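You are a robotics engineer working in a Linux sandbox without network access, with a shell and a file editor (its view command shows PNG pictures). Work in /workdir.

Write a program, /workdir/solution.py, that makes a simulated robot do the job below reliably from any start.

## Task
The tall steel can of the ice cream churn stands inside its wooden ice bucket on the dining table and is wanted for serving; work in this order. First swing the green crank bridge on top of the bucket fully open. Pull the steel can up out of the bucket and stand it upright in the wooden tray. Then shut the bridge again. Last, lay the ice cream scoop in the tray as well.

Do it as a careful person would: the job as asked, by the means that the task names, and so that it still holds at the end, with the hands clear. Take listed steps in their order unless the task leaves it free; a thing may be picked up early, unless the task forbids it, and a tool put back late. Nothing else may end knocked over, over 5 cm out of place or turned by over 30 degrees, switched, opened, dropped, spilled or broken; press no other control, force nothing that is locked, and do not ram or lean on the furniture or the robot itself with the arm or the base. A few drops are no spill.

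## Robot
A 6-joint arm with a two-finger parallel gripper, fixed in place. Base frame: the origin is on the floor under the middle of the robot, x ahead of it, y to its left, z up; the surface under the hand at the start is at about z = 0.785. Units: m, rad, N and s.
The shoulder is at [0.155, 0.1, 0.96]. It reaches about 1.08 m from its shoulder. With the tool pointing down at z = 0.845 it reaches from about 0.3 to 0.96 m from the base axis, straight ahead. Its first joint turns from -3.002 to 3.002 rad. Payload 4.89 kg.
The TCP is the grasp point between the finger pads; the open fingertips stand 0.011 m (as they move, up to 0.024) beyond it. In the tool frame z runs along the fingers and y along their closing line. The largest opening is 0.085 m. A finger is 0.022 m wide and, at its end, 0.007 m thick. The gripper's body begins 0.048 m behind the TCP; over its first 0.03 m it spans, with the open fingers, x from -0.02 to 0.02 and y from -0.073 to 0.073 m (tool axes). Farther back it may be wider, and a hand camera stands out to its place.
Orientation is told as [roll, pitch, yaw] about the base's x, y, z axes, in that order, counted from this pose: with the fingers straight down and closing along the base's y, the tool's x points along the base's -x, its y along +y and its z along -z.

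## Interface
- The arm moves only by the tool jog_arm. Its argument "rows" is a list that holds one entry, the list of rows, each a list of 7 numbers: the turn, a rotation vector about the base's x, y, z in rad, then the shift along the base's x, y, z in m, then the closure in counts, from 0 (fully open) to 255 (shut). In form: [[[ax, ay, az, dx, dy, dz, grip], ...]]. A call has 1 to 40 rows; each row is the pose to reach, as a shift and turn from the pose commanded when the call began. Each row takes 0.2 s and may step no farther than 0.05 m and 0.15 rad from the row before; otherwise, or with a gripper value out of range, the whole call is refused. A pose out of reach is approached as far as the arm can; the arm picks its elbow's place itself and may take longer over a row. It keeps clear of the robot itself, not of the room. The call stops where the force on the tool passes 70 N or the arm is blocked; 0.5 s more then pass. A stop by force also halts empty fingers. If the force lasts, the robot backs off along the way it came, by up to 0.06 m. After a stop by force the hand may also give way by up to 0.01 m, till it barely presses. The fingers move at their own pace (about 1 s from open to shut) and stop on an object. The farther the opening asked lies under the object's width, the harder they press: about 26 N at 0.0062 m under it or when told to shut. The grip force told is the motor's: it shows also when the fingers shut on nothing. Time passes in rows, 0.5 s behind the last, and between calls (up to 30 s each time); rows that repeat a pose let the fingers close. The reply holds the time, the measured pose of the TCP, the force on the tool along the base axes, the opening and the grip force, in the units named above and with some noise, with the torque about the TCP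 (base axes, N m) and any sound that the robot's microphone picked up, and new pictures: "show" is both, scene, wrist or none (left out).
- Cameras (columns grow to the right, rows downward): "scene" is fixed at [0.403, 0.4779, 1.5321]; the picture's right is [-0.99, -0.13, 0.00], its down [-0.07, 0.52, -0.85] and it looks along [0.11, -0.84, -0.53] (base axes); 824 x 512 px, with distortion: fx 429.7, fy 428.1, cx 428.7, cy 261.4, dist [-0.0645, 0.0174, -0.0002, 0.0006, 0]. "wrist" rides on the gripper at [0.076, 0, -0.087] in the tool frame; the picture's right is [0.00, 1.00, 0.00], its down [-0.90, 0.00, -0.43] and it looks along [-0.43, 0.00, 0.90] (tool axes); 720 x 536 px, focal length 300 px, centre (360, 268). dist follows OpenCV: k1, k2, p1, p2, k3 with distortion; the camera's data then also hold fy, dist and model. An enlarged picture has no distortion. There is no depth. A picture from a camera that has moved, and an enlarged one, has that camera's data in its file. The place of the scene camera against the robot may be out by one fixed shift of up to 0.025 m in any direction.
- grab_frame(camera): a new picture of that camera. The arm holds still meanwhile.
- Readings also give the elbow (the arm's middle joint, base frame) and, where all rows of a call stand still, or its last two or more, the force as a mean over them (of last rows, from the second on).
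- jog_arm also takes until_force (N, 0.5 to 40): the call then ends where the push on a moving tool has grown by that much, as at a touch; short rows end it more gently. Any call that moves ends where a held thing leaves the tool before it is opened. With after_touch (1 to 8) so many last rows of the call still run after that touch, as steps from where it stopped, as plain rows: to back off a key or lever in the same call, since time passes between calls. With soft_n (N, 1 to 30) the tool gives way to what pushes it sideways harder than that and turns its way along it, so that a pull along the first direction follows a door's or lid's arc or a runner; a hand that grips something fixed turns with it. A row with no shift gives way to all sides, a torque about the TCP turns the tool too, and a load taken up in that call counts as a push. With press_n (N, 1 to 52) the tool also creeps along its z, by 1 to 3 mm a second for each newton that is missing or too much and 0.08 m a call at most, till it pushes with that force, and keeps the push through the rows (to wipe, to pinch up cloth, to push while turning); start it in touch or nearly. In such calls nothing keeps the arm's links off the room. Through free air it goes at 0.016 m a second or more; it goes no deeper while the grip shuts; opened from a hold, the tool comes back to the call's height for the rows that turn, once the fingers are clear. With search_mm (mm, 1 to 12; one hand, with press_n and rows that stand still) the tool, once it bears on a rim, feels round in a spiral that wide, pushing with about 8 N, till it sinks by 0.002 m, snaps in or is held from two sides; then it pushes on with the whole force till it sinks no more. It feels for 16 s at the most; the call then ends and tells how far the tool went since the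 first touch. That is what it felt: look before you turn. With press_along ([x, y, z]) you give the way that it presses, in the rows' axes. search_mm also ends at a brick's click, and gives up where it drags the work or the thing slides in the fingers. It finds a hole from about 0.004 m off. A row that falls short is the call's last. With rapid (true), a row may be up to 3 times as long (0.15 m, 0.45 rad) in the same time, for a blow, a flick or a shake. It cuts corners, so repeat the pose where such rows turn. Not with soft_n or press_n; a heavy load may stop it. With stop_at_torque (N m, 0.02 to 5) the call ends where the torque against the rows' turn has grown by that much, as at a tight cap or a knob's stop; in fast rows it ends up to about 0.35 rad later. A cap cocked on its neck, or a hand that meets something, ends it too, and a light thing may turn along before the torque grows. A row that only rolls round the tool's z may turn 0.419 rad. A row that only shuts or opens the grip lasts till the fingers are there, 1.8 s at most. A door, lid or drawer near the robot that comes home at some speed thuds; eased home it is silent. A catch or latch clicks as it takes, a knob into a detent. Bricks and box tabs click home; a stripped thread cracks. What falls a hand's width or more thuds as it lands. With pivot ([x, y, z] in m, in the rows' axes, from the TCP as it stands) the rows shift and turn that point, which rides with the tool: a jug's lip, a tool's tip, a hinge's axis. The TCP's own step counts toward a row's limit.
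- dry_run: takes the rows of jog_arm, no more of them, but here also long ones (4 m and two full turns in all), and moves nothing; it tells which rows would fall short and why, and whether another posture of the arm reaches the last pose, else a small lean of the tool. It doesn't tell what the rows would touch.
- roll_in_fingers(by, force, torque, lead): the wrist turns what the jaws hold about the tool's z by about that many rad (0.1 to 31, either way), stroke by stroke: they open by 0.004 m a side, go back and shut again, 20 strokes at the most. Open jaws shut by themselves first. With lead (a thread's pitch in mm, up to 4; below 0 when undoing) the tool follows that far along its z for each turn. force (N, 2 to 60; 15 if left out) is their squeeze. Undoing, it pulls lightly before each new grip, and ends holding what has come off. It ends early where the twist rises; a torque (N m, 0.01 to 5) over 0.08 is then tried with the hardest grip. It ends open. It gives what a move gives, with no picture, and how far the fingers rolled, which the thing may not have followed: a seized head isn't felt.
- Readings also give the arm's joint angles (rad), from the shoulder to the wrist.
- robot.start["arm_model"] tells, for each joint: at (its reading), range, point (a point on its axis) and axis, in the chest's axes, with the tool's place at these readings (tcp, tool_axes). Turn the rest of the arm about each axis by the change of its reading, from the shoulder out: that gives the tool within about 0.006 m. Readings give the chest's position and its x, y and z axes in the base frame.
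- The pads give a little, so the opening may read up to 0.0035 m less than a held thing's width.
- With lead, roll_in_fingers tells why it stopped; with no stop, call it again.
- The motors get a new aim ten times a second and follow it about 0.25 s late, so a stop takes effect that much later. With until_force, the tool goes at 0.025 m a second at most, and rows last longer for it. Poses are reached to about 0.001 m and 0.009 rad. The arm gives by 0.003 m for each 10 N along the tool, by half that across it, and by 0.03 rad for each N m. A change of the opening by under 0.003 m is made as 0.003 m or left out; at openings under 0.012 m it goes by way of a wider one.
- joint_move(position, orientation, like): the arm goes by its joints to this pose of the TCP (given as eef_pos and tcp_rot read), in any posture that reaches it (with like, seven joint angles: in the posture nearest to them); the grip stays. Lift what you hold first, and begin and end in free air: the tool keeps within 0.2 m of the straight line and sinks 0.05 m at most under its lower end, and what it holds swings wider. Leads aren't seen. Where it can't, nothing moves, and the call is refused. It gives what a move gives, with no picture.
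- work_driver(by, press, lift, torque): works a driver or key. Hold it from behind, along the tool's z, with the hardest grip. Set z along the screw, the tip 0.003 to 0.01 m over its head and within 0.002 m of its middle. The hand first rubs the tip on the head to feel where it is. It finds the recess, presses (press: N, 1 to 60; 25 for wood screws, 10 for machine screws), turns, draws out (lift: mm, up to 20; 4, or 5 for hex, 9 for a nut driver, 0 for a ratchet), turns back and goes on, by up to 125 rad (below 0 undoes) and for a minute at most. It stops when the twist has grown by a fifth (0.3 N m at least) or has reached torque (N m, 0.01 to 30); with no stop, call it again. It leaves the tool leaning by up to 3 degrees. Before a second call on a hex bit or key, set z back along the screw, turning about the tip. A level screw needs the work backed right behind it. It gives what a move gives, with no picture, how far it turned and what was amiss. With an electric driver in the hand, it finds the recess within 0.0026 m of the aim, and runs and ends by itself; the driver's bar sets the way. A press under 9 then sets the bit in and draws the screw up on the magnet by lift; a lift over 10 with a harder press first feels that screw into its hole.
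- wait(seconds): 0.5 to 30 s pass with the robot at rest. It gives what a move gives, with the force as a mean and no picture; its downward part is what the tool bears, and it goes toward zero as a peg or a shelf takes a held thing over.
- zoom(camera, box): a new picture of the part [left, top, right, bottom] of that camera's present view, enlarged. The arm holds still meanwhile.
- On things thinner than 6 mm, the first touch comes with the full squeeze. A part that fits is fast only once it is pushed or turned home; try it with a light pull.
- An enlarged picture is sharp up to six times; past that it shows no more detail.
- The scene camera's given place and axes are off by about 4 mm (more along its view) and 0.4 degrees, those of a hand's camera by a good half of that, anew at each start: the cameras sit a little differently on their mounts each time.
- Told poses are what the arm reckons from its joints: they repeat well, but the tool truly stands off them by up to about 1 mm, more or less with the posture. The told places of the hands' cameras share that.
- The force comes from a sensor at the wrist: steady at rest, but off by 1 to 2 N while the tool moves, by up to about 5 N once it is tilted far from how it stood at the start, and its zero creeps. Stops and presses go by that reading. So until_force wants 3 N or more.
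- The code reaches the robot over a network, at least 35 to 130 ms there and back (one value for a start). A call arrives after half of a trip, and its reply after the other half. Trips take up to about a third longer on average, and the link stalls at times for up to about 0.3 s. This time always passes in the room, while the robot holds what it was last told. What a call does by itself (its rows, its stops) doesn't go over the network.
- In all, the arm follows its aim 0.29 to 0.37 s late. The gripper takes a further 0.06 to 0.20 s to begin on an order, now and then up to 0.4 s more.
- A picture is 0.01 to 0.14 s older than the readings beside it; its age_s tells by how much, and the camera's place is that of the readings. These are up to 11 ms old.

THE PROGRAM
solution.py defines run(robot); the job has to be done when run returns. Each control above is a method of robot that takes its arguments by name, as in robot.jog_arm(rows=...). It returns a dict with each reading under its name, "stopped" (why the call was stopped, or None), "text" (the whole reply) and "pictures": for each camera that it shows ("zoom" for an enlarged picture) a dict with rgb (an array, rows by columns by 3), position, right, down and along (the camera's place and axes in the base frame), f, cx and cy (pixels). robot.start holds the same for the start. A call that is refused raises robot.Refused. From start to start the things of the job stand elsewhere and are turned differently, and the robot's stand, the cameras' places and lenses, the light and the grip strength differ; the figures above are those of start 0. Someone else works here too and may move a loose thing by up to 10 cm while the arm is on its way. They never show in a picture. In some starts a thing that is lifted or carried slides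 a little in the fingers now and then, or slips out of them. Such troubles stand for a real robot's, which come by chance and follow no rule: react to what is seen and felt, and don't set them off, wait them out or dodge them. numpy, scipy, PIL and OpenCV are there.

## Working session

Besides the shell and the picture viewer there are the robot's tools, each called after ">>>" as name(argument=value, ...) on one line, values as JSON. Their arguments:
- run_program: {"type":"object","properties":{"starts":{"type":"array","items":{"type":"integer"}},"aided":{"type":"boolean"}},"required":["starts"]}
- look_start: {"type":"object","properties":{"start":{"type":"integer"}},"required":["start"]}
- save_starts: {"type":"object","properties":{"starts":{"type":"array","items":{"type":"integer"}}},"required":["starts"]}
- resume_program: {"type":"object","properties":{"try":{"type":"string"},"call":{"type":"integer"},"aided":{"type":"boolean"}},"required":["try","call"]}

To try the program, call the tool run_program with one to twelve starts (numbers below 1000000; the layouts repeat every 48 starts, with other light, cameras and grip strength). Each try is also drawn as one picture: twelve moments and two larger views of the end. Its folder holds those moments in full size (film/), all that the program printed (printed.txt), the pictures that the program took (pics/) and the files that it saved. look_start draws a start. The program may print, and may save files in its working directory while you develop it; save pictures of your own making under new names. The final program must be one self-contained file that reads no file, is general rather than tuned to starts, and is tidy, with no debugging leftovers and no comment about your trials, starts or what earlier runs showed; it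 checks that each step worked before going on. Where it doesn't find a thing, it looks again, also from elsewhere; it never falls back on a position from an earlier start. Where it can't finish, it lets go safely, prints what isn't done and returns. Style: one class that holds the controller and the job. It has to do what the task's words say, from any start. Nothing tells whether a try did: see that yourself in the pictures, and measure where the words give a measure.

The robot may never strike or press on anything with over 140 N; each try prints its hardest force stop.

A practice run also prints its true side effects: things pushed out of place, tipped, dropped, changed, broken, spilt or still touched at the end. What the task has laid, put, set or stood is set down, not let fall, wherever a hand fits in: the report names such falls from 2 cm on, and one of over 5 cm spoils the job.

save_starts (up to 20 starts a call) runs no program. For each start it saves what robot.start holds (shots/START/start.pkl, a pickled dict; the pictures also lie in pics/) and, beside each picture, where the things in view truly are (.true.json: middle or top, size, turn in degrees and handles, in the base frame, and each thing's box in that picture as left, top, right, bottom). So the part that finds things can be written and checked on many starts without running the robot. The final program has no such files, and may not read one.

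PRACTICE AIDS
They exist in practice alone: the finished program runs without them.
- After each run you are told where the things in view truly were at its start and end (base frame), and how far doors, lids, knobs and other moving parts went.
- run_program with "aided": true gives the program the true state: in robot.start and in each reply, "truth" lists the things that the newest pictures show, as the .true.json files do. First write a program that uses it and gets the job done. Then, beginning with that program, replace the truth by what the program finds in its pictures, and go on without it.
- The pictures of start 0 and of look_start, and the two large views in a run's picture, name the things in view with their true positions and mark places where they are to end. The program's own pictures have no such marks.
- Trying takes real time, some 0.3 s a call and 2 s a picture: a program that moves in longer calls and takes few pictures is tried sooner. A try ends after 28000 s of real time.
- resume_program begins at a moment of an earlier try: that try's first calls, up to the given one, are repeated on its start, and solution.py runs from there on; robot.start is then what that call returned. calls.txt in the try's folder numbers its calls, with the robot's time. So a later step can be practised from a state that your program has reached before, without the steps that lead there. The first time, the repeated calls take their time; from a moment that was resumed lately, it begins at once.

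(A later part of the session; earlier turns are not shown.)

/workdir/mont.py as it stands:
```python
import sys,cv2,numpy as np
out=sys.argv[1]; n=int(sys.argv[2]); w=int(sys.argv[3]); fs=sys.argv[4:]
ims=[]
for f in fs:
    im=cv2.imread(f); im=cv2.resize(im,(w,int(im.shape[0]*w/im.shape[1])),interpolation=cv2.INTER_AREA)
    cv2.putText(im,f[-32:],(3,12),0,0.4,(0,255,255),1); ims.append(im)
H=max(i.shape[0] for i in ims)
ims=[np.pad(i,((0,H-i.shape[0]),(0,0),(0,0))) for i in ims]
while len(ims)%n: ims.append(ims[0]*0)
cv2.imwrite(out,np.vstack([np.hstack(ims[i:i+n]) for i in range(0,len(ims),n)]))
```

View /workdir/m1.png

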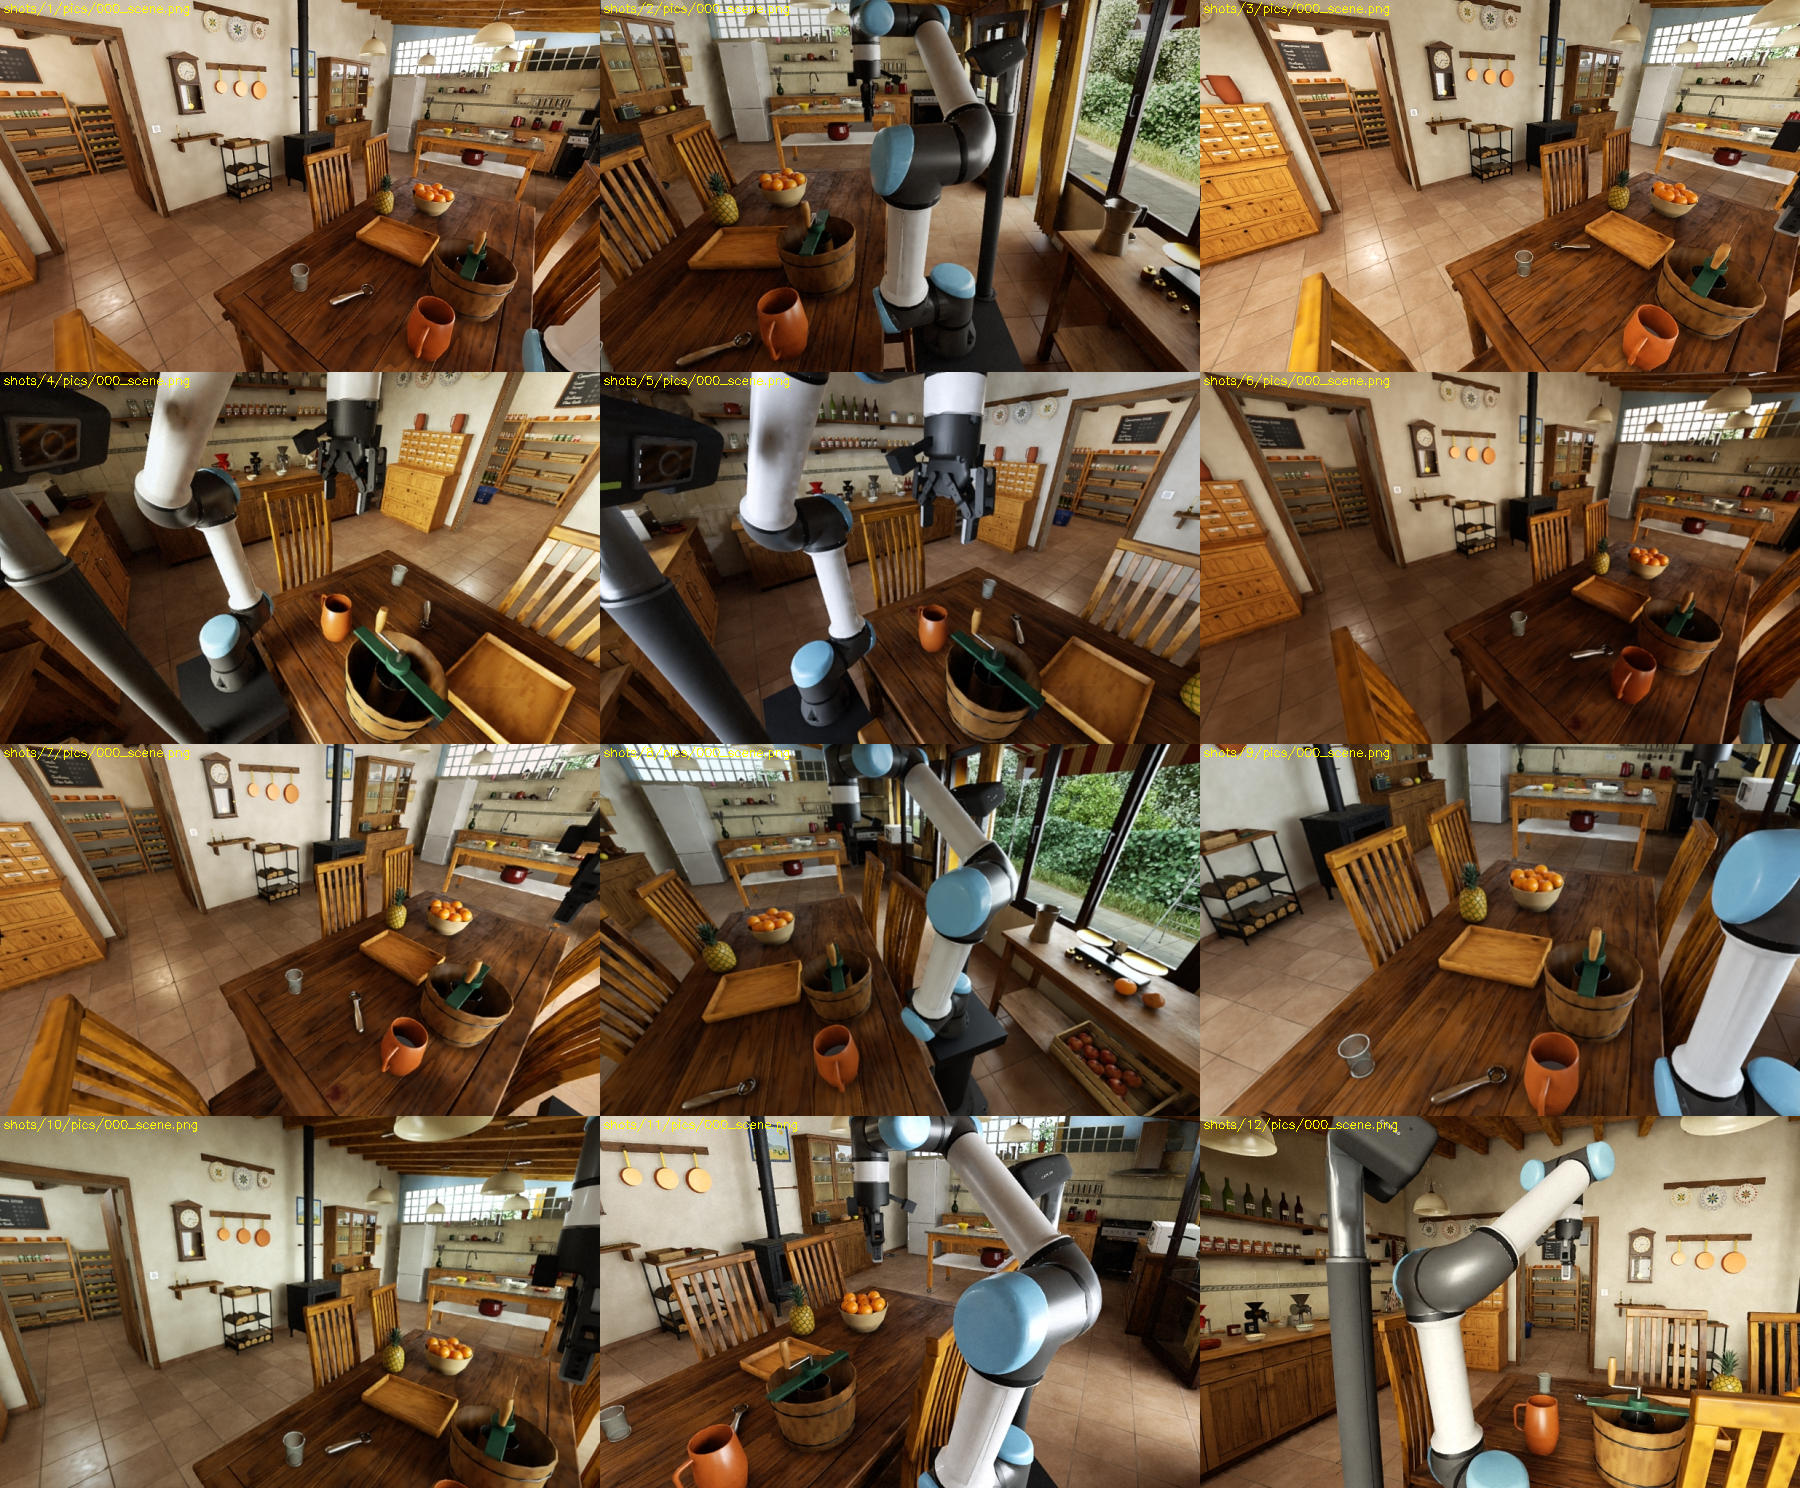

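View /workdir/m2.png

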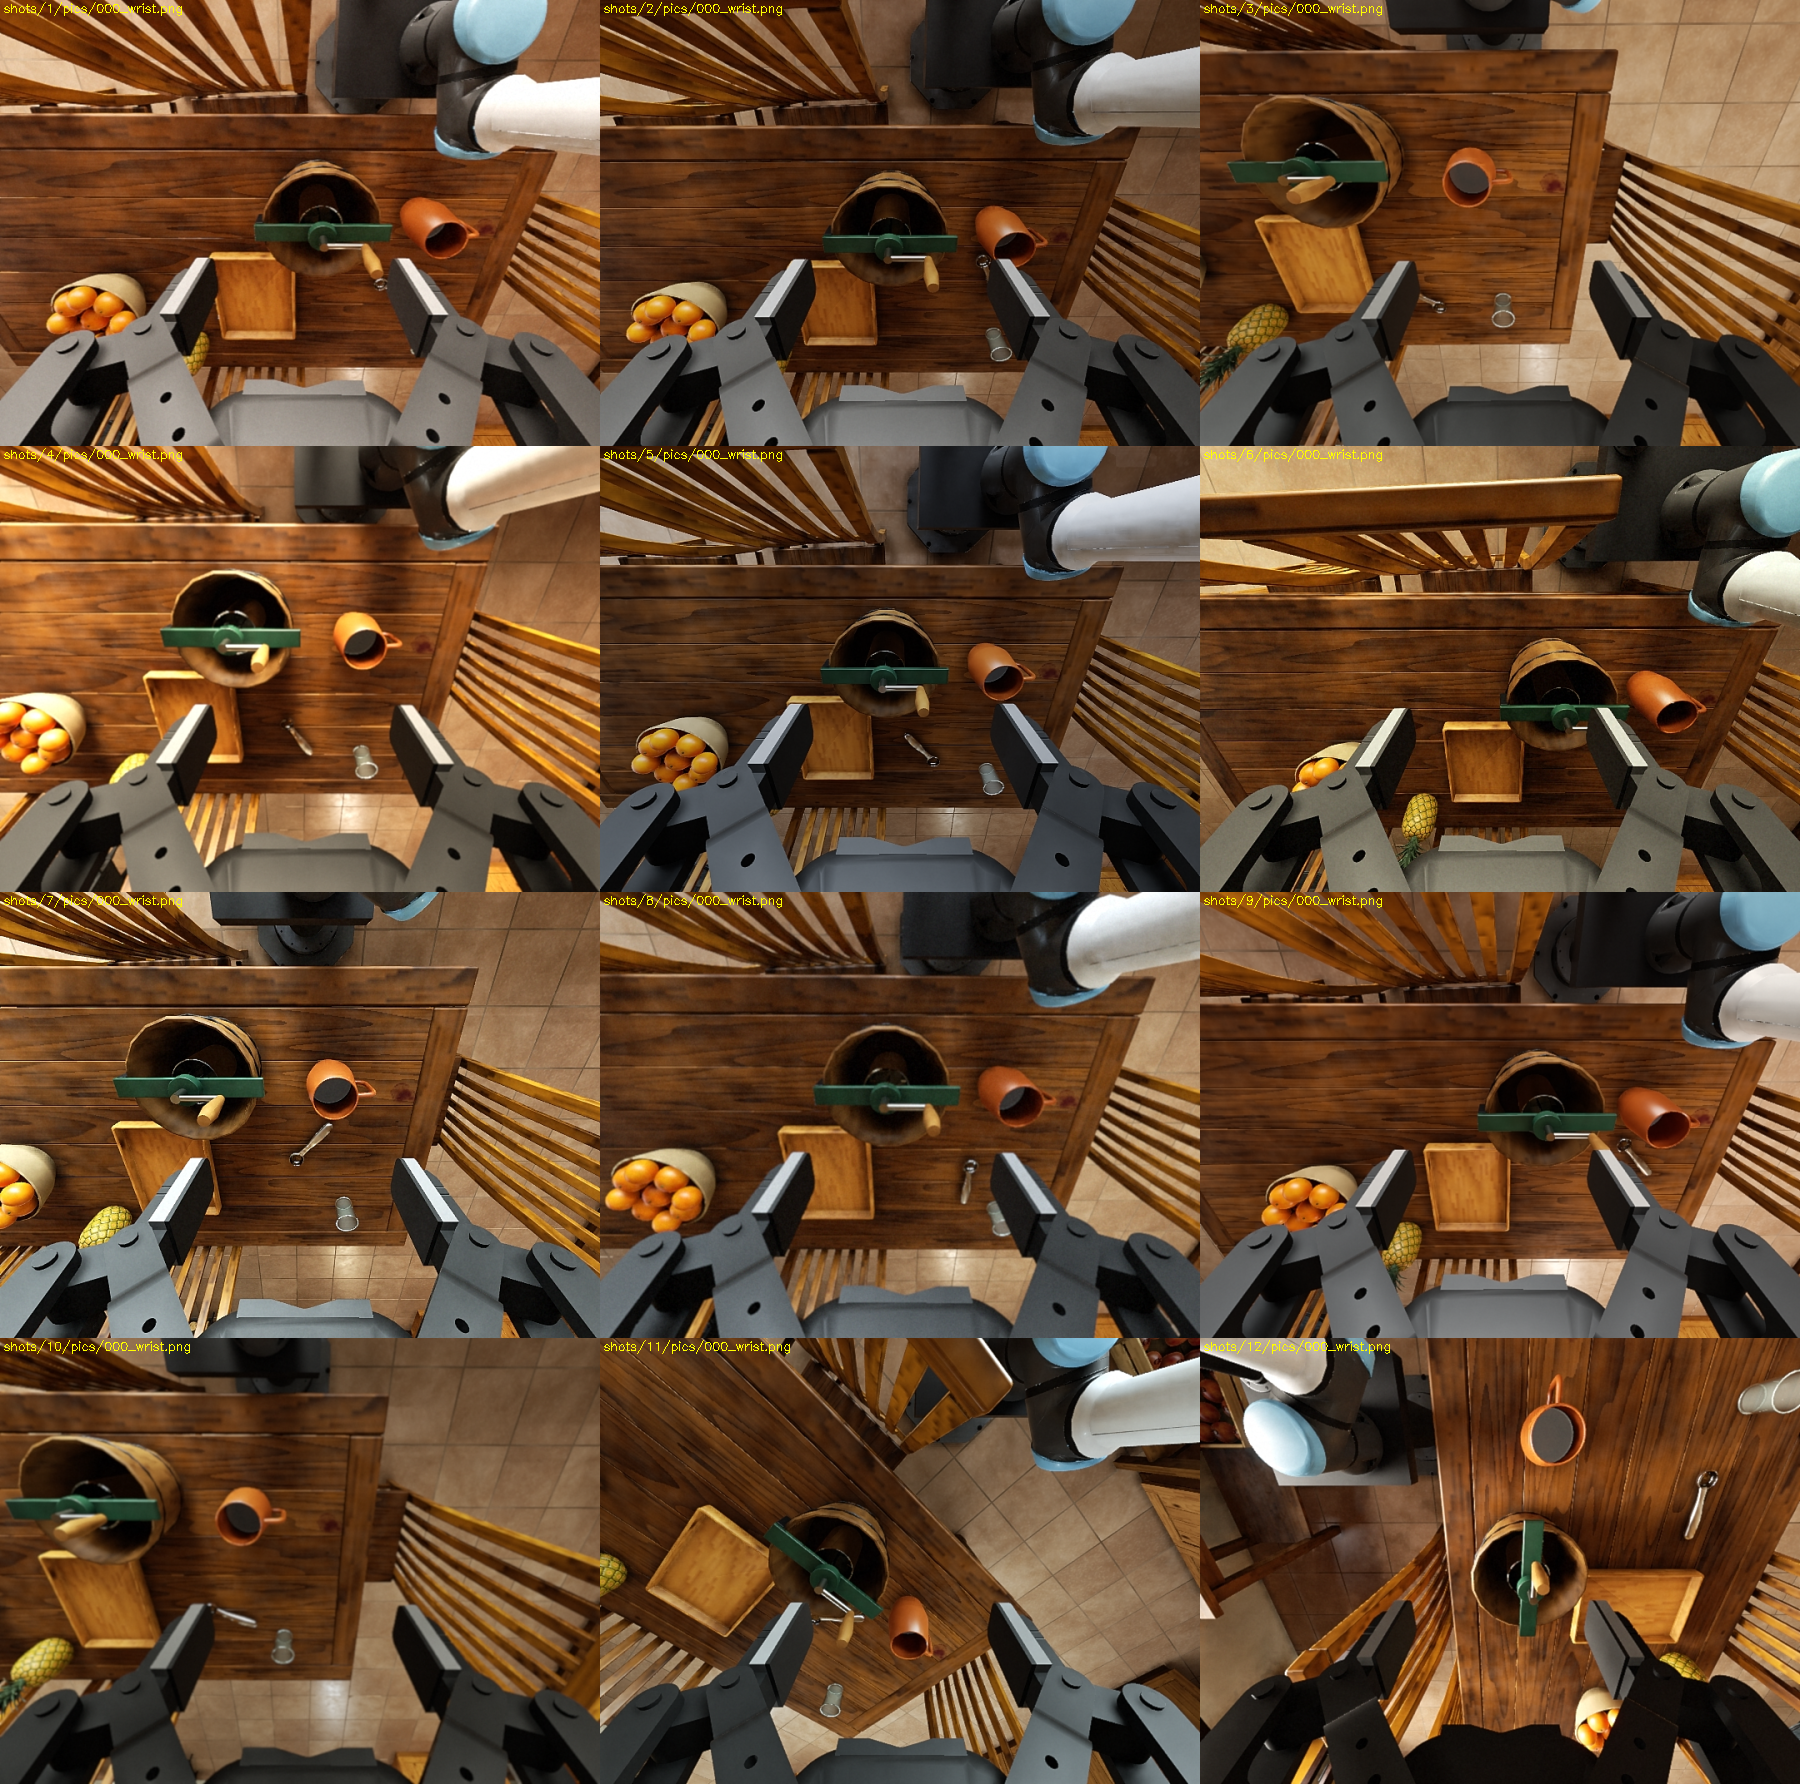

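```bash
cd /workdir; cat > solution.py <<'E'
import numpy as np, pickle
from scipy.spatial.transform import Rotation as Rot
R0=np.diag([-1.,1.,-1.])
def run(robot):
    T={t['name']:t for t in robot.start['truth']} if isinstance(robot.start['truth'],list) else robot.start['truth']
    print(robot.start['truth'])
    st={'p':np.array(robot.start['eef_pos']),'R':Rot.from_euler('xyz',robot.start['tcp_rot']).as_matrix()@R0}
    def go(p,R,g=0,show='wrist'):
        p=np.array(p,float)
        rv=Rot.from_matrix(R@st['R'].T).as_rotvec(); d=p-st['p']
        n=int(max(np.linalg.norm(rv)/0.12,np.linalg.norm(d)/0.04))+1
        rows=[[*(rv*k/n),*(d*k/n),g] for k in range(1,n+1)]
        rows+= [rows[-1]]*2
        r=robot.jog_arm(rows=[rows],show=show)
        st['p']=p;st['R']=R
        print(r['text'])
        return r
    c=np.array(T['churn can']['centre'])
    ry=lambda a:Rot.from_euler('y',a).as_matrix()
    rz=lambda a:Rot.from_euler('z',a).as_matrix()
    robot.zoom(camera='scene',box=[390,220,550,400])
    go([c[0]+0.03,c[1],1.22],ry(0.44)@R0)
    robot.zoom(camera='wrist',box=[240,180,480,360])
    go([c[0]-0.04,c[1],1.17],R0)
    robot.zoom(camera='wrist',box=[240,180,480,360])
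    go([c[0]+0.18,c[1],1.2],ry(0.9)@R0)
    go([c[0]+0.2,c[1],1.1],ry(1.3)@R0)
    go([c[0]+0.2,c[1],1.25],ry(0.5)@R0)
    go([0.79+0.04,-0.5,1.15],ry(0.44)@R0)
    go([0.69,-0.02,1.15],ry(0.44)@R0)
    go([0.72,-0.02,0.95],R0,show='both')
E
```

```text
(no output)
```

>>> run_program(starts=[0], aided=true)

```text
start 0: the program ran to its end; ended at 19 s after 11 calls; force stops 0; side effects: none; picture: runs/005_start0/film.png
truly, at the start (base frame, m): churn bridge middle [0.43, -0.299, 0.998], turned to -0.0 degrees (shut 0.0, open 105.0); churn can middle [0.43, -0.3, 0.876], turned 180.0 degrees; wooden tray top [0.79, -0.5, 0.794], turned 180.0 degrees; ice cream scoop middle [0.654, -0.017, 0.798], turned 136.0 degrees; churn crank middle [0.43, -0.244, 1.076], turned to 0.0 degrees (shut 0.0, open 360.0)
truly, at the end (base frame, m): churn bridge middle [0.43, -0.299, 0.998], turned to -0.0 degrees (shut 0.0, open 105.0); churn can middle [0.43, -0.3, 0.876], turned 180.0 degrees; wooden tray top [0.79, -0.5, 0.794], turned 180.0 degrees; ice cream scoop middle [0.654, -0.017, 0.798], turned 136.0 degrees; clay water jug middle [0.47, 0.02, 0.87], turned -90.0 degrees; churn crank middle [0.43, -0.244, 1.076], turned to 0.0 degrees (shut 0.0, open 360.0)
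truly, parts that move: churn bridge turns from 0 (shut) to 105 (open) degrees: -0 at the start, -0 to -0 on the way, -0 at the end; churn crank turns from 0 (shut) to 360 (open) degrees: 0 at the start, 0 to 0 on the way, 0 at the end; churn dasher turns from 0 (shut) to 360 (open) degrees: 0 at the start, 0 to 0 on the way, 0 at the end
, -0.002]
contact_force: [-1.6, -0.9, 0.9]
ft_torque: [0.07, -0.2, -0.05]
gripper_width: 0.0851
grasp_force: 0.1
joint angles: [-0.569, 0.995, 0.0, 0.035, 0.225, 2.005, -0.382]
elbow: [0.3642, -0.186, 1.1909]
out of reach, approached as far as the arm can: row 2 (row 2: joint 3 at its end (1 is at the shoulder); short by 0.025 m and 0.105 rad)
joints allow a turn about the tool's z of: [3.316, -2.618]
chest position: [0.0001, 0.0002, 0.96]
chest axes: [[1.0, 0.0, 0.0], [0.0, 1.0, 0.0], [0.0, 0.0, 1.0]]
time_s: 11.0
eef_pos: [0.5861, -0.2982, 1.3198]
tcp_rot: [-0.007, 0.091, 0.0]
contact_force: [-0.4, 0.1, -0.4]
mean force: [0.12, 0.03, -0.08]
ft_torque: [-0.05, -0.03, -0.02]
gripper_width: 0.0851
grasp_force: 0.0
joint angles: [-0.712, 0.461, 0.0, 0.492, 0.89, 1.635, -0.712]
elbow: [0.208, -0.1179, 1.3411]
joints allow a turn about the tool's z of: [3.665, -2.269]
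chest position: [0.0001, 0.0002, 0.96]
chest axes: [[1.0, 0.0, 0.0], [0.0, 1.0, 0.0], [0.0, 0.0, 1.0]]
time_s: 12.3
eef_pos: [0.6399, -0.3537, 1.2897]
tcp_rot: [-0.005, 0.065, 0.002]
contact_force: [-0.1, 0.1, -0.4]
ft_torque: [-0.03, 0.03, 0.0]
gripper_width: 0.0851
grasp_force: 0.1
joint angles: [-0.73, 0.761, 0.0, 0.058, 0.773, 1.618, -0.73]
elbow: [0.2831, -0.19, 1.2681]
out of reach, approached as far as the arm can: row 3 (row 3: joint 3 at its end (1 is at the shoulder); short by 0.029 m and 0.0 rad)
joints allow a turn about the tool's z of: [3.665, -2.269]
chest position: [0.0001, 0.0002, 0.96]
chest axes: [[1.0, 0.0, 0.0], [0.0, 1.0, 0.0], [0.0, 0.0, 1.0]]
time_s: 16.2
eef_pos: [0.5005, 0.1259, 1.2892]
tcp_rot: [-0.005, 0.065, 0.002]
contact_force: [-0.4, -0.3, -0.2]
mean force: [-0.43, 0.34, -0.06]
ft_torque: [0.03, -0.04, -0.01]
gripper_width: 0.0851
grasp_force: 0.1
joint angles: [-0.016, -0.016, 0.0, 1.187, 1.107, 1.578, -0.016]
elbow: [0.053, 0.0069, 1.385]
joints allow a turn about the tool's z of: [2.967, -2.967]
chest position: [0.0001, 0.0002, 0.96]
chest axes: [[1.0, 0.0, 0.0], [0.0, 1.0, 0.0], [0.0, 0.0, 1.0]]
time_s: 18.6
eef_pos: [0.5302, 0.1257, 1.0901]
tcp_rot: [-0.011, -0.374, 0.002]
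contact_force: [0.9, -0.2, -0.5]
mean force: [1.33, 0.11, -0.91]
ft_torque: [-0.01, 0.1, -0.01]
gripper_width: 0.0851
grasp_force: 0.0
joint angles: [-0.016, -0.222, 0.0, 2.039, 2.19, 1.574, -0.016]
elbow: [-0.0329, 0.0079, 1.3752]
joints allow a turn about the tool's z of: [2.967, -2.967]
chest position: [0.0001, 0.0002, 0.96]
chest axes: [[1.0, 0.0, 0.0], [0.0, 1.0, 0.0], [0.0, 0.0, 1.0]]
```

```bash
cd /workdir; ls -R runs/005_start0; cat runs/005_start0/calls.txt; head -c 5000 runs/005_start0/printed.txt
```

```text
runs/005_start0:
calls.txt
film
film.png
pics
printed.txt
solution.py

runs/005_start0/film:
00_0s.png
01_0s.png
02_7s.png
03_7s.png
04_7s.png
05_12s.png
06_12s.png
07_19s.png
08_19s.png
09_19s.png
10_19s.png
11_19s.png

runs/005_start0/pics:
000_scene.json
000_scene.png
000_wrist.json
000_wrist.png
001_zoom.json
001_zoom.png
002_wrist.json
002_wrist.png
003_zoom.json
003_zoom.png
004_wrist.json
004_wrist.png
005_zoom.json
005_zoom.png
006_wrist.json
006_wrist.png
008_wrist.json
008_wrist.png
009_wrist.json
009_wrist.png
010_wrist.json
010_wrist.png
012_wrist.json
012_wrist.png
013_scene.json
013_scene.png
013_wrist.json
013_wrist.png
1 0.1 s zoom
2 2.6 s jog_arm
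3 2.7 s zoom
4 4.6 s jog_arm
5 4.7 s zoom
6 7.3 s jog_arm
7 8.4 s jog_arm
8 11.0 s jog_arm
9 12.3 s jog_arm
10 16.2 s jog_arm
11 18.6 s jog_arm
[{'name': 'churn bridge', 'centre': [0.43, -0.299, 0.998], 'handles': [[0.43, -0.157, 0.993]], 'moves': 'turns', 'axis': [1.0, 0.0, 0.0], 'pivot': [0.43, -0.44, 0.993], 'now': -0.0, 'shut_open': [0.0, 105.0]}, {'name': 'churn can', 'centre': [0.43, -0.3, 0.876], 'size': [0.1, 0.1, 0.165], 'yaw': 180.0, 'tilt': 0, 'foot_top_z': [0.794, 0.959]}, {'name': 'wooden tray', 'top': [0.79, -0.5, 0.794], 'size': [0.33, 0.24], 'yaw': 180.0}, {'name': 'ice cream scoop', 'centre': [0.654, -0.017, 0.798], 'size': [0.19, 0.048, 0.026], 'yaw': 136.0, 'tilt': 0, 'foot_top_z': [0.785, 0.811], 'handles': [[0.684, -0.047, 0.798]]}, {'name': 'churn crank', 'centre': [0.43, -0.244, 1.076], 'handles': [[0.43, -0.22, 1.105]], 'moves': 'turns', 'axis': [0.0, 0.0, -1.0], 'pivot': [0.43, -0.3, 1.02], 'now': 0.0, 'shut_open': [0.0, 360.0]}]
time_s: 2.6
eef_pos: [0.4601, -0.2998, 1.2197]
tcp_rot: [-0.002, 0.441, -0.005]
contact_force: [-1.0, 0.1, 0.4]
mean force: [-0.79, -0.53, 0.4]
ft_torque: [-0.03, -0.12, 0.04]
gripper_width: 0.0851
grasp_force: 0.0
joint angles: [-0.768, 0.227, 0.0, 1.094, 0.993, 1.871, -0.714]
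elbow: [0.134, -0.062, 1.3739]
joints allow a turn about the tool's z of: [3.665, -2.269]
chest position: [0.0001, 0.0002, 0.96]
chest axes: [[1.0, 0.0, 0.0], [0.0, 1.0, 0.0], [0.0, 0.0, 1.0]]
time_s: 4.6
eef_pos: [0.3904, -0.2997, 1.1696]
tcp_rot: [-0.002, 0.002, 0.0]
contact_force: [0.1, 0.1, -0.3]
mean force: [-0.13, -0.18, -0.51]
ft_torque: [-0.01, 0.04, 0.02]
gripper_width: 0.0851
grasp_force: 0.0
joint angles: [-1.04, -0.154, 0.0, 1.644, 1.491, 1.573, -1.04]
elbow: [0.033, 0.0602, 1.38]
joints allow a turn about the tool's z of: [4.014, -1.92]
chest position: [0.0001, 0.0002, 0.96]
chest axes: [[1.0, 0.0, 0.0], [0.0, 1.0, 0.0], [0.0, 0.0, 1.0]]
time_s: 7.3
eef_pos: [0.5832, -0.2995, 1.1951]
tcp_rot: [-0.001, 0.792, 0.002]
contact_force: [-1.4, -0.8, 0.7]
ft_torque: [0.07, -0.19, -0.02]
gripper_width: 0.0851
grasp_force: 0.0
joint angles: [-0.583, 0.948, 0.0, 0.021, 0.269, 1.976, -0.436]
elbow: [0.352, -0.1839, 1.2079]
out of reach, approached as far as the arm can: row 8 (row 8: joint 3 at its end (1 is at the shoulder); short by 0.028 m and 0.105 rad)
joints allow a turn about the tool's z of: [3.491, -2.618]
chest position: [0.0001, 0.0002, 0.96]
chest axes: [[1.0, 0.0, 0.0], [0.0, 1.0, 0.0], [0.0, 0.0, 1.0]]
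time_s: 8.4
eef_pos: [0.586, -0.2981, 1.169]
tcp_rot: [-0.005, 0.89, -0.002]
contact_force: [-1.6, -0.9, 0.9]
ft_torque: [0.07, -0.2, -0.05]
gripper_width: 0.0851
grasp_force: 0.1
joint angles: [-0.569, 0.995, 0.0, 0.035, 0.225, 2.005, -0.382]
elbow: [0.3642, -0.186, 1.1909]
out of reach, approached as far as the arm can: row 2 (row 2: joint 3 at its end (1 is at the shoulder); short by 0.025 m and 0.105 rad)
joints allow a turn about the tool's z of: [3.316, -2.618]
chest position: [0.0001, 0.0002, 0.96]
chest axes: [[1.0, 0.0, 0.0], [0.0, 1.0, 0.0], [0.0, 0.0, 1.0]]
time_s: 11.0
eef_pos: [0.5861, -0.2982, 1.3198]
tcp_rot: [-0.007, 0.091, 0.0]
contact_force: [-0.4, 0.1, -0.4]
mean force: [0.12, 0.03, -0.08]
ft_torque: [-0.05, -0.03, -0.02]
gripper_width: 0.0851
grasp_force: 0.0
joint angles: [-0.712, 0.461, 0.0, 0.492, 0.89, 1.635, -0.712]
elbow: [0.208, -0.1179, 1.3411]
joints allow a turn about the tool's z of: [3.665, -2.269]
chest position: [0.0001, 0.0002, 0.96]
chest axes: [[1.0, 0.0, 0.0], [0.0, 1.0, 0.0], [0.0, 0.0, 1.0]]
time_s: 12.3
eef_pos: [0.6399, -0.3537, 1.2897]
tcp_rot: [-0.005, 0.065, 0.002]
contact_force: [-0.1, 0.1, -0.4]
ft_torque: [-0.03, 0.03, 0.0]
gripper_width: 0.0851
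grasp_force: 0.1
joint angles: [-0.73, 0.761, 0.0, 0.058, 0.773, 1.618, -0.73]
elbow: [0.2831, -0.19, 1.2681]
out of reach, approached as far as the arm can: row 3 (row 3: joint 3 at its end (1 is at the shoulder); short by 0.029 m and 0.0 rad)
joints allow a turn about the tool's z of: [3.665, -2.269]
chest position: [0.0001, 0.0002, 0.96]
chest axes: [[1.0, 0.0, 0.0], [0.0, 1.0, 0.0], [0.0, 0.0, 1.0]]
time_s: 16.2
eef_pos: [0.5005, 0.1259, 1.2892]
tcp_rot: [-0.005, 0.065, 0.002]
contact_force: [-0.4, -0.3, -0.2]
mean force: [-0.43, 0.34, -0.06]
ft_torque: [0.03, -0.04, -0.01]
gripper_width: 0.0851
grasp_force: 0.1
joint angles: [-0.016, -0.016, 0.0, 1.187, 1.107, 1.578, -0.016]
elbow: [0.053, 0.0069, 1.385]
joints allow a turn about the tool's z of: [2.967, -2.967]
chest position: [0.0001, 0.0002, 0.96]
chest axes: [[1.0, 0.0, 0.0], [0.0, 1.0, 0.0], [0.0, 0.0, 1.0]]
time_s: 18.6
eef_pos: [0.5302, 0.1257, 1.0901]
tcp_rot: [-0.011, -0.374, 0.002]
contact_force: [0.9, -0.2, -0.5]
mean force: [1.33, 0.11, -0.91]
ft_torque: [-0.01, 0.1, -0.01]
gripper_width: 0.0851
grasp_force: 0.0
joint angles: [-0.016, -0.222, 0.0, 2.039, 2.19, 1.574, -0.016]
elbow: [-0.0329, 0.0079, 1.3752]
joints allow a turn about the tool's z of: [2.967, -2.967]
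chest position: [0.0001, 0.0002, 0.96]
chest axes: [[1.0, 0.0, 0.0], [0.0, 1.0, 0.0], [0.0, 0.0, 1.0]]
```

```bash
cd /workdir; P=runs/005_start0/pics; python3 mont.py m1.png 3 640 $P/001_zoom.png $P/002_wrist.png $P/003_zoom.png $P/004_wrist.png $P/005_zoom.png $P/008_wrist.png; cat $P/003_zoom.json
```

```text
{"position": [0.4296, -0.2993, 1.3305], "right": [0.0027, 1.0, -0.0004], "down": [1.0, -0.0027, 0.0034], "along": [0.0034, -0.0004, -1.0], "f": 893.8, "cx": 360.0, "cy": 262.0, "age_s": 0.015}
```

View /workdir/m1.png

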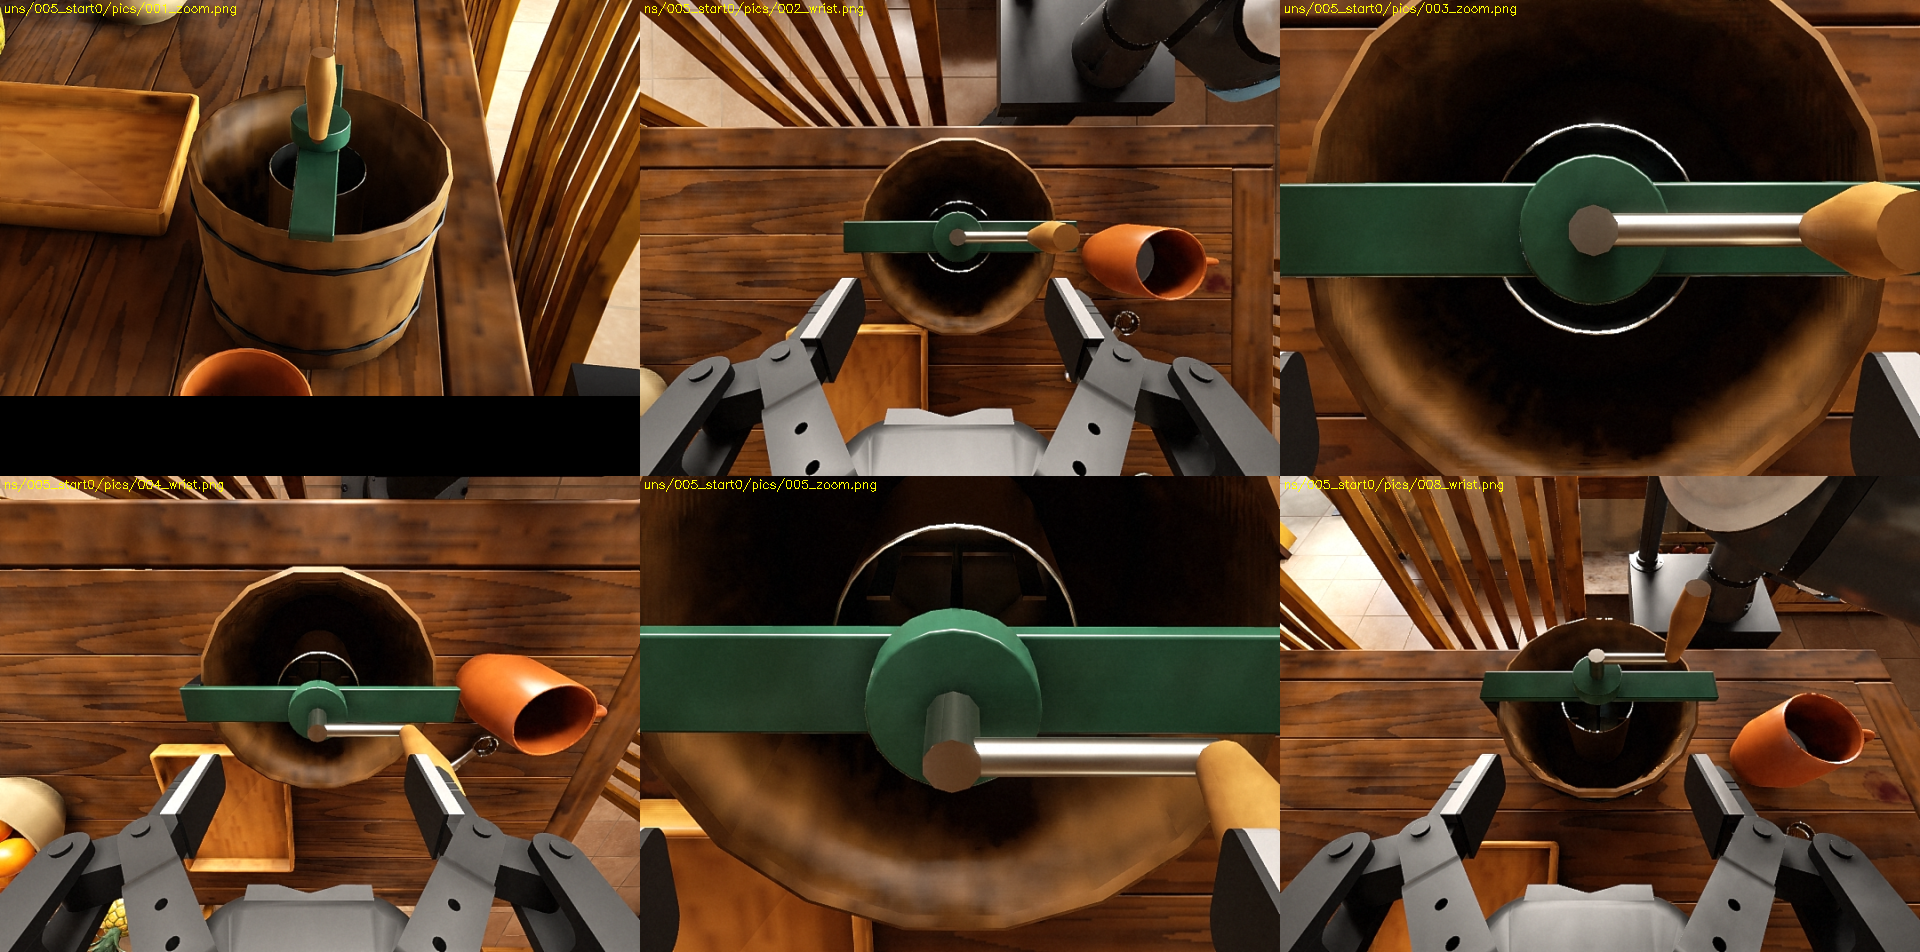

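```bash
cd /workdir; P=runs/005_start0/pics; python3 - <<'E'
import cv2,numpy as np
P='runs/005_start0/pics/'
def g(im): return (255*(im/255.)**0.4).astype(np.uint8)
a=g(cv2.imread(P+'005_zoom.png'))
b=g(cv2.resize(cv2.imread(P+'008_wrist.png')[100:368,200:560],None,fx=2,fy=2,interpolation=cv2.INTER_CUBIC))
c=g(cv2.imread(P+'001_zoom.png')); c=cv2.resize(c[0:512,60:748],(720,536))
d=g(cv2.resize(cv2.imread(P+'006_wrist.png')[100:368,200:560],None,fx=2,fy=2,interpolation=cv2.INTER_CUBIC))
cv2.imwrite('m1.png',np.vstack([np.hstack([a,b]),np.hstack([c,d])]))
E
python3 mont.py m2.png 3 600 $(for i in 11 12 34 40 ; do echo shots/$i/pics/000_scene.png; done) shots/34/pics/000_wrist.png shots/23/pics/000_wrist.png
```

```text
(no output)
```

View /workdir/m1.png

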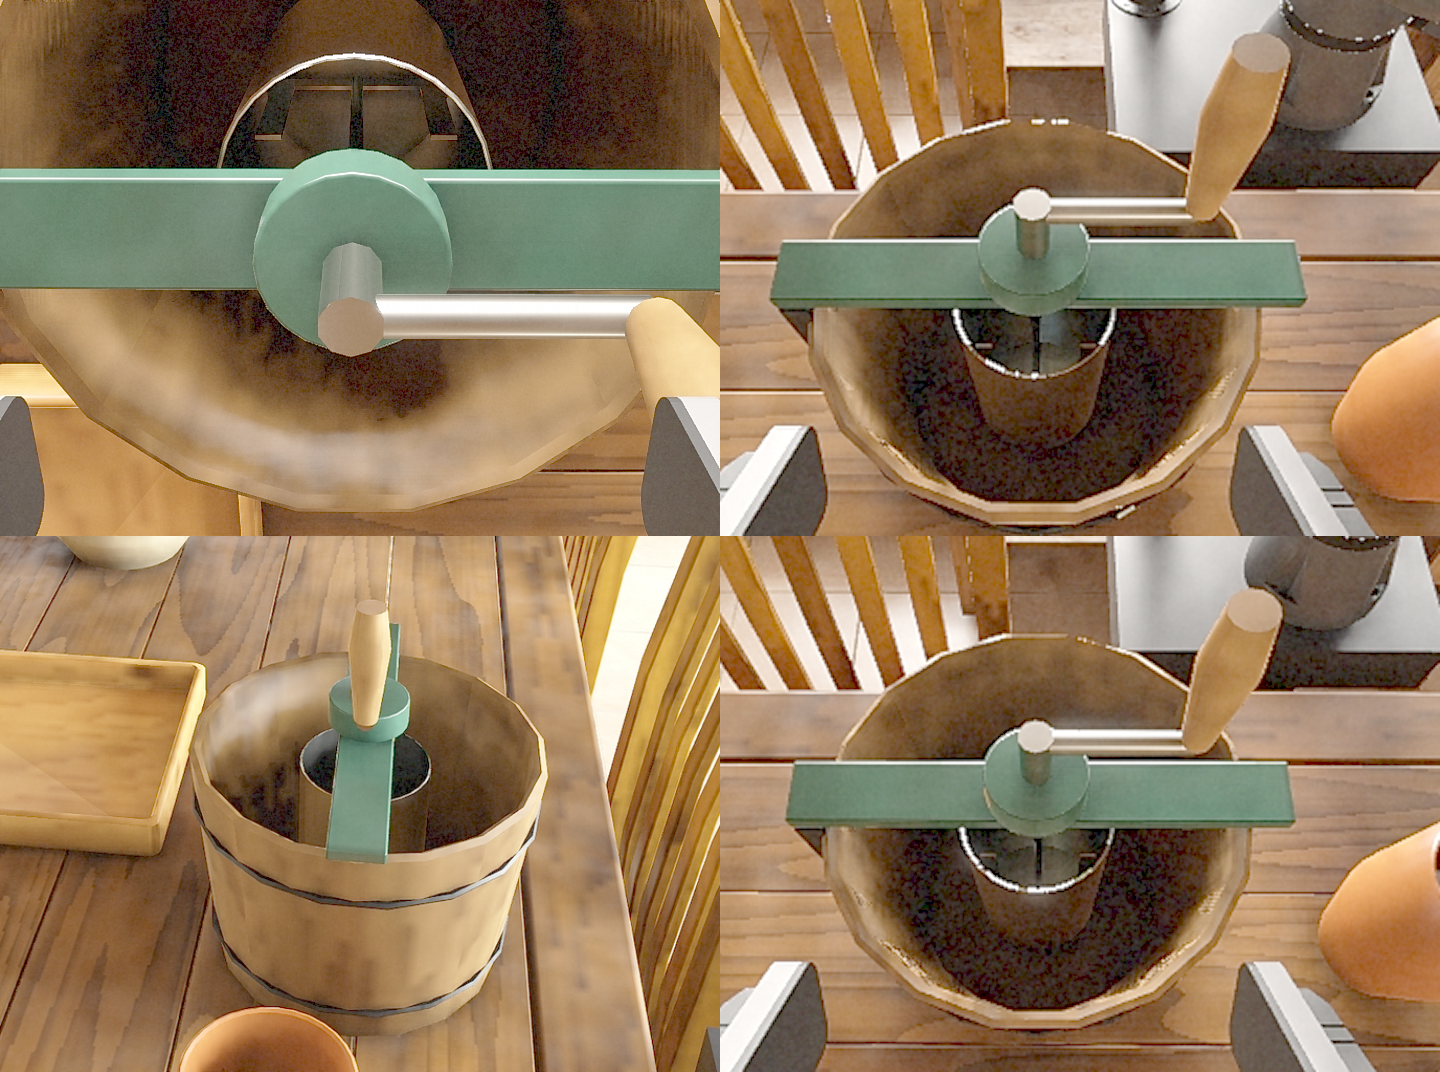

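View /workdir/m2.png

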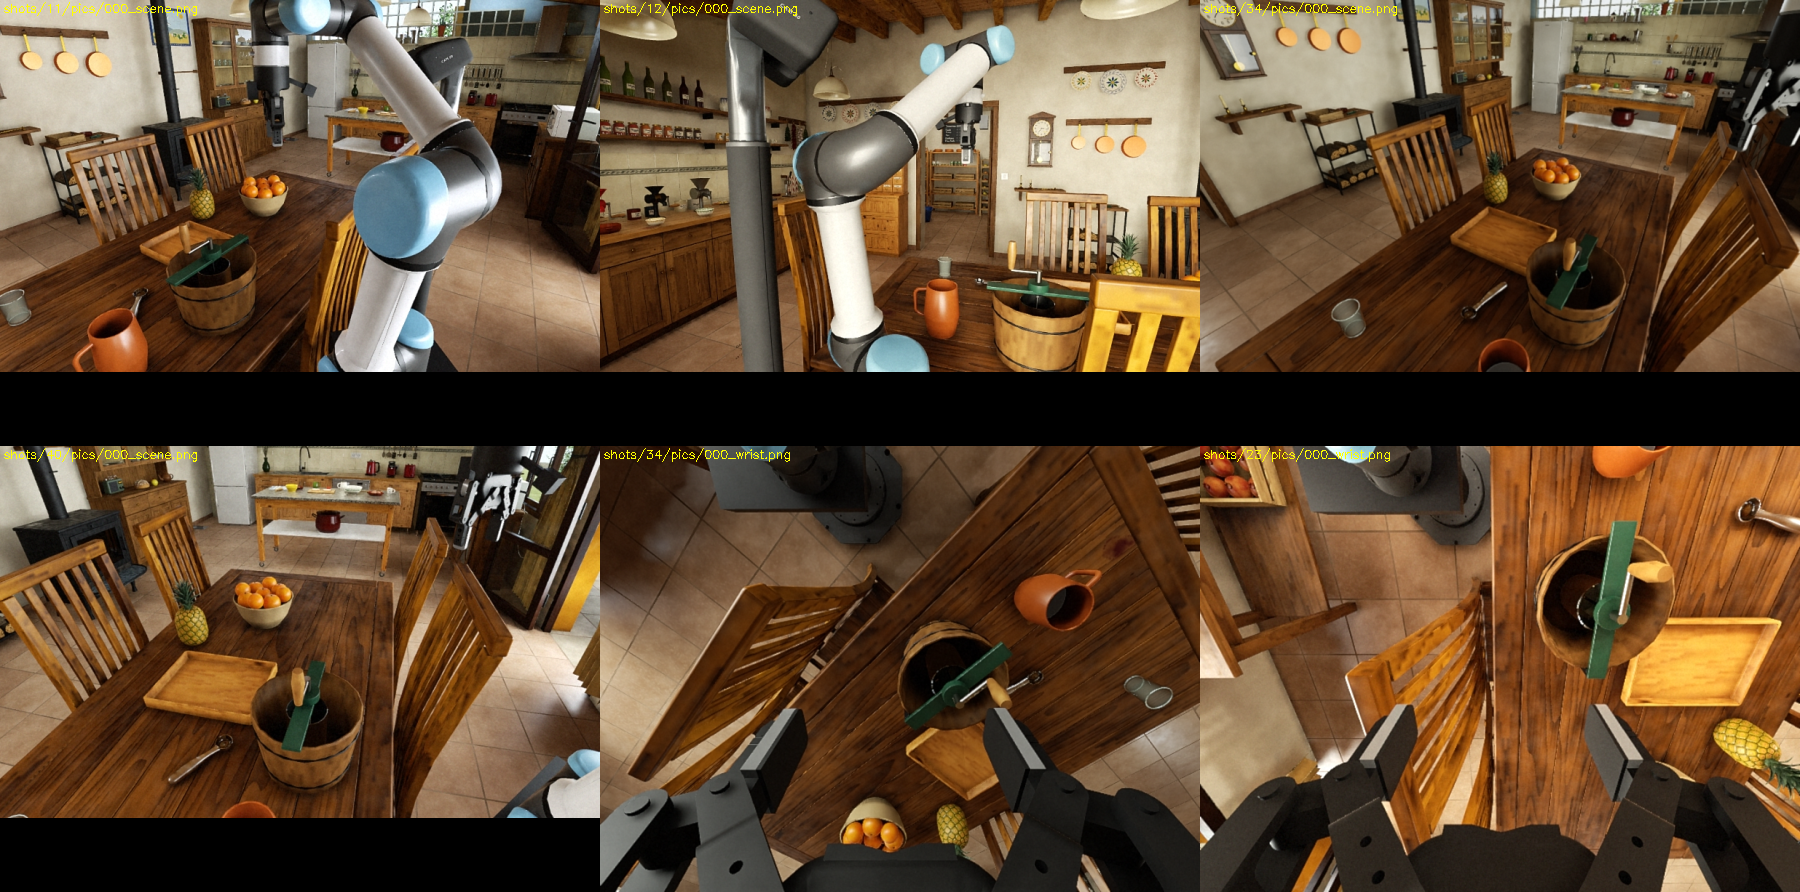

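```bash
cd /workdir; cat > dev.py <<'E'
import json,pickle,numpy as np,cv2
def load(path):
    c=json.load(open(path+'.json'))
    for k in ('position','right','down','along'): c[k]=np.array(c[k])
    c['rgb']=cv2.imread(path+'.png')[:,:,::-1].copy()
    return c
def truth(s):
    T={}
    for c in ('scene','wrist'):
        for t in json.load(open(f'shots/{s%48}/pics/000_{c}.true.json'))['things']: T.setdefault(t['name'],t)
    return T
def frame(s):
    T=truth(s); b=T['churn bridge']
    h=np.array(b['handles'][0])-b['pivot']; a=np.round(np.arctan2(h[1],h[0])/(np.pi/4))*np.pi/4
    u=np.array([np.cos(a),np.sin(a),0]); v=np.array([u[1],-u[0],0])
    o=np.array(T['churn can']['centre'])*[1,1,0]
    return o,np.array([v,u,[0,0,1]])   # world = o + (v,u,z)@M
def proj(c,P):
    d=np.asarray(P)-c['position']; z=d@c['along']; x=d@c['right']/z; y=d@c['down']/z
    if 'dist' in c:
        k1,k2,p1,p2,k3=c['dist']; r=x*x+y*y; g=1+k1*r+k2*r*r+k3*r**3
        x,y=x*g+2*p1*x*y+p2*(r+2*x*x),y*g+p1*(r+2*y*y)+2*p2*x*y
    return np.stack([c['f']*x+c['cx'],c.get('fy',c['f'])*y+c['cy']],-1)
def ray(c,px):
    x=(px[0]-c['cx'])/c['f']; y=(px[1]-c['cy'])/c.get('fy',c['f'])
    if 'dist' in c:
        x,y=cv2.undistortPoints(np.array([[[x,y]]],float),np.eye(3),np.array(c['dist'],float))[0,0]
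    d=c['along']+x*c['right']+y*c['down']; return d/np.linalg.norm(d)
def tri(obs):
    A=np.zeros((3,3));b=np.zeros(3)
    for o,d in obs:
        M=np.eye(3)-np.outer(d,d);A+=M;b+=M@o
    p=np.linalg.solve(A,b)
    return p,[np.linalg.norm(np.cross(p-o,d)) for o,d in obs]
def cray(s,c,px):
    o,M=frame(s); return M@(c['position']-o),M@ray(c,px)
def rect(s,c,z,v0,v1,u0,u1,res,grid=0.05,gam=0.7):
    o,M=frame(s)
    vv,uu=np.meshgrid(np.arange(v0,v1,res),np.arange(u0,u1,res),indexing='ij')
    P=o+np.stack([vv,uu,vv*0+z],-1)@M
    q=proj(c,P).astype(np.float32)
    im=cv2.remap(c['rgb'][:,:,::-1],q[...,0],q[...,1],cv2.INTER_CUBIC)
    im=(255*(im/255.)**gam).astype(np.uint8)
    if grid:
        ov=im.copy()
        for u in np.arange(np.ceil(u0/grid),u1/grid)*grid:
            x=int(round((u-u0)/res)); cv2.line(ov,(x,0),(x,9999),(255,255,0),1); cv2.putText(im,'%.2f'%u,(x+2,12),0,0.4,(255,255,255));cv2.putText(ov,'%.2f'%u,(x+2,12),0,0.4,(255,255,255))
        for v in np.arange(np.ceil(v0/grid),v1/grid)*grid:
            y=int(round((v-v0)/res)); cv2.line(ov,(0,y),(9999,y),(255,255,0),1); cv2.putText(im,'%.2f'%v,(2,y-2),0,0.4,(255,255,255));cv2.putText(ov,'%.2f'%v,(2,y-2),0,0.4,(255,255,255))
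        im=cv2.addWeighted(im,0.65,ov,0.35,0)
    return im
E
python3 - <<'E'
from dev import *
P='runs/005_start0/pics/'
a=rect(0,load(P+'002_wrist'),0.999,-0.15,0.15,-0.19,0.19,0.0005)
b=rect(0,load(P+'004_wrist'),0.999,-0.15,0.15,-0.19,0.19,0.0005)
c=rect(0,load(P+'008_wrist'),0.999,-0.15,0.15,-0.19,0.19,0.0005)
d=rect(0,load(P+'003_zoom'),0.959,-0.15,0.15,-0.19,0.19,0.0005)
cv2.imwrite('m1.png',np.vstack([np.hstack([a,b]),np.hstack([c,d])]))
E
python3 mont.py m2.png 2 720 shots/6/pics/000_wrist.png shots/34/pics/000_wrist.png shots/23/pics/000_wrist.png shots/11/pics/000_wrist.png
```

```text
(no output)
```

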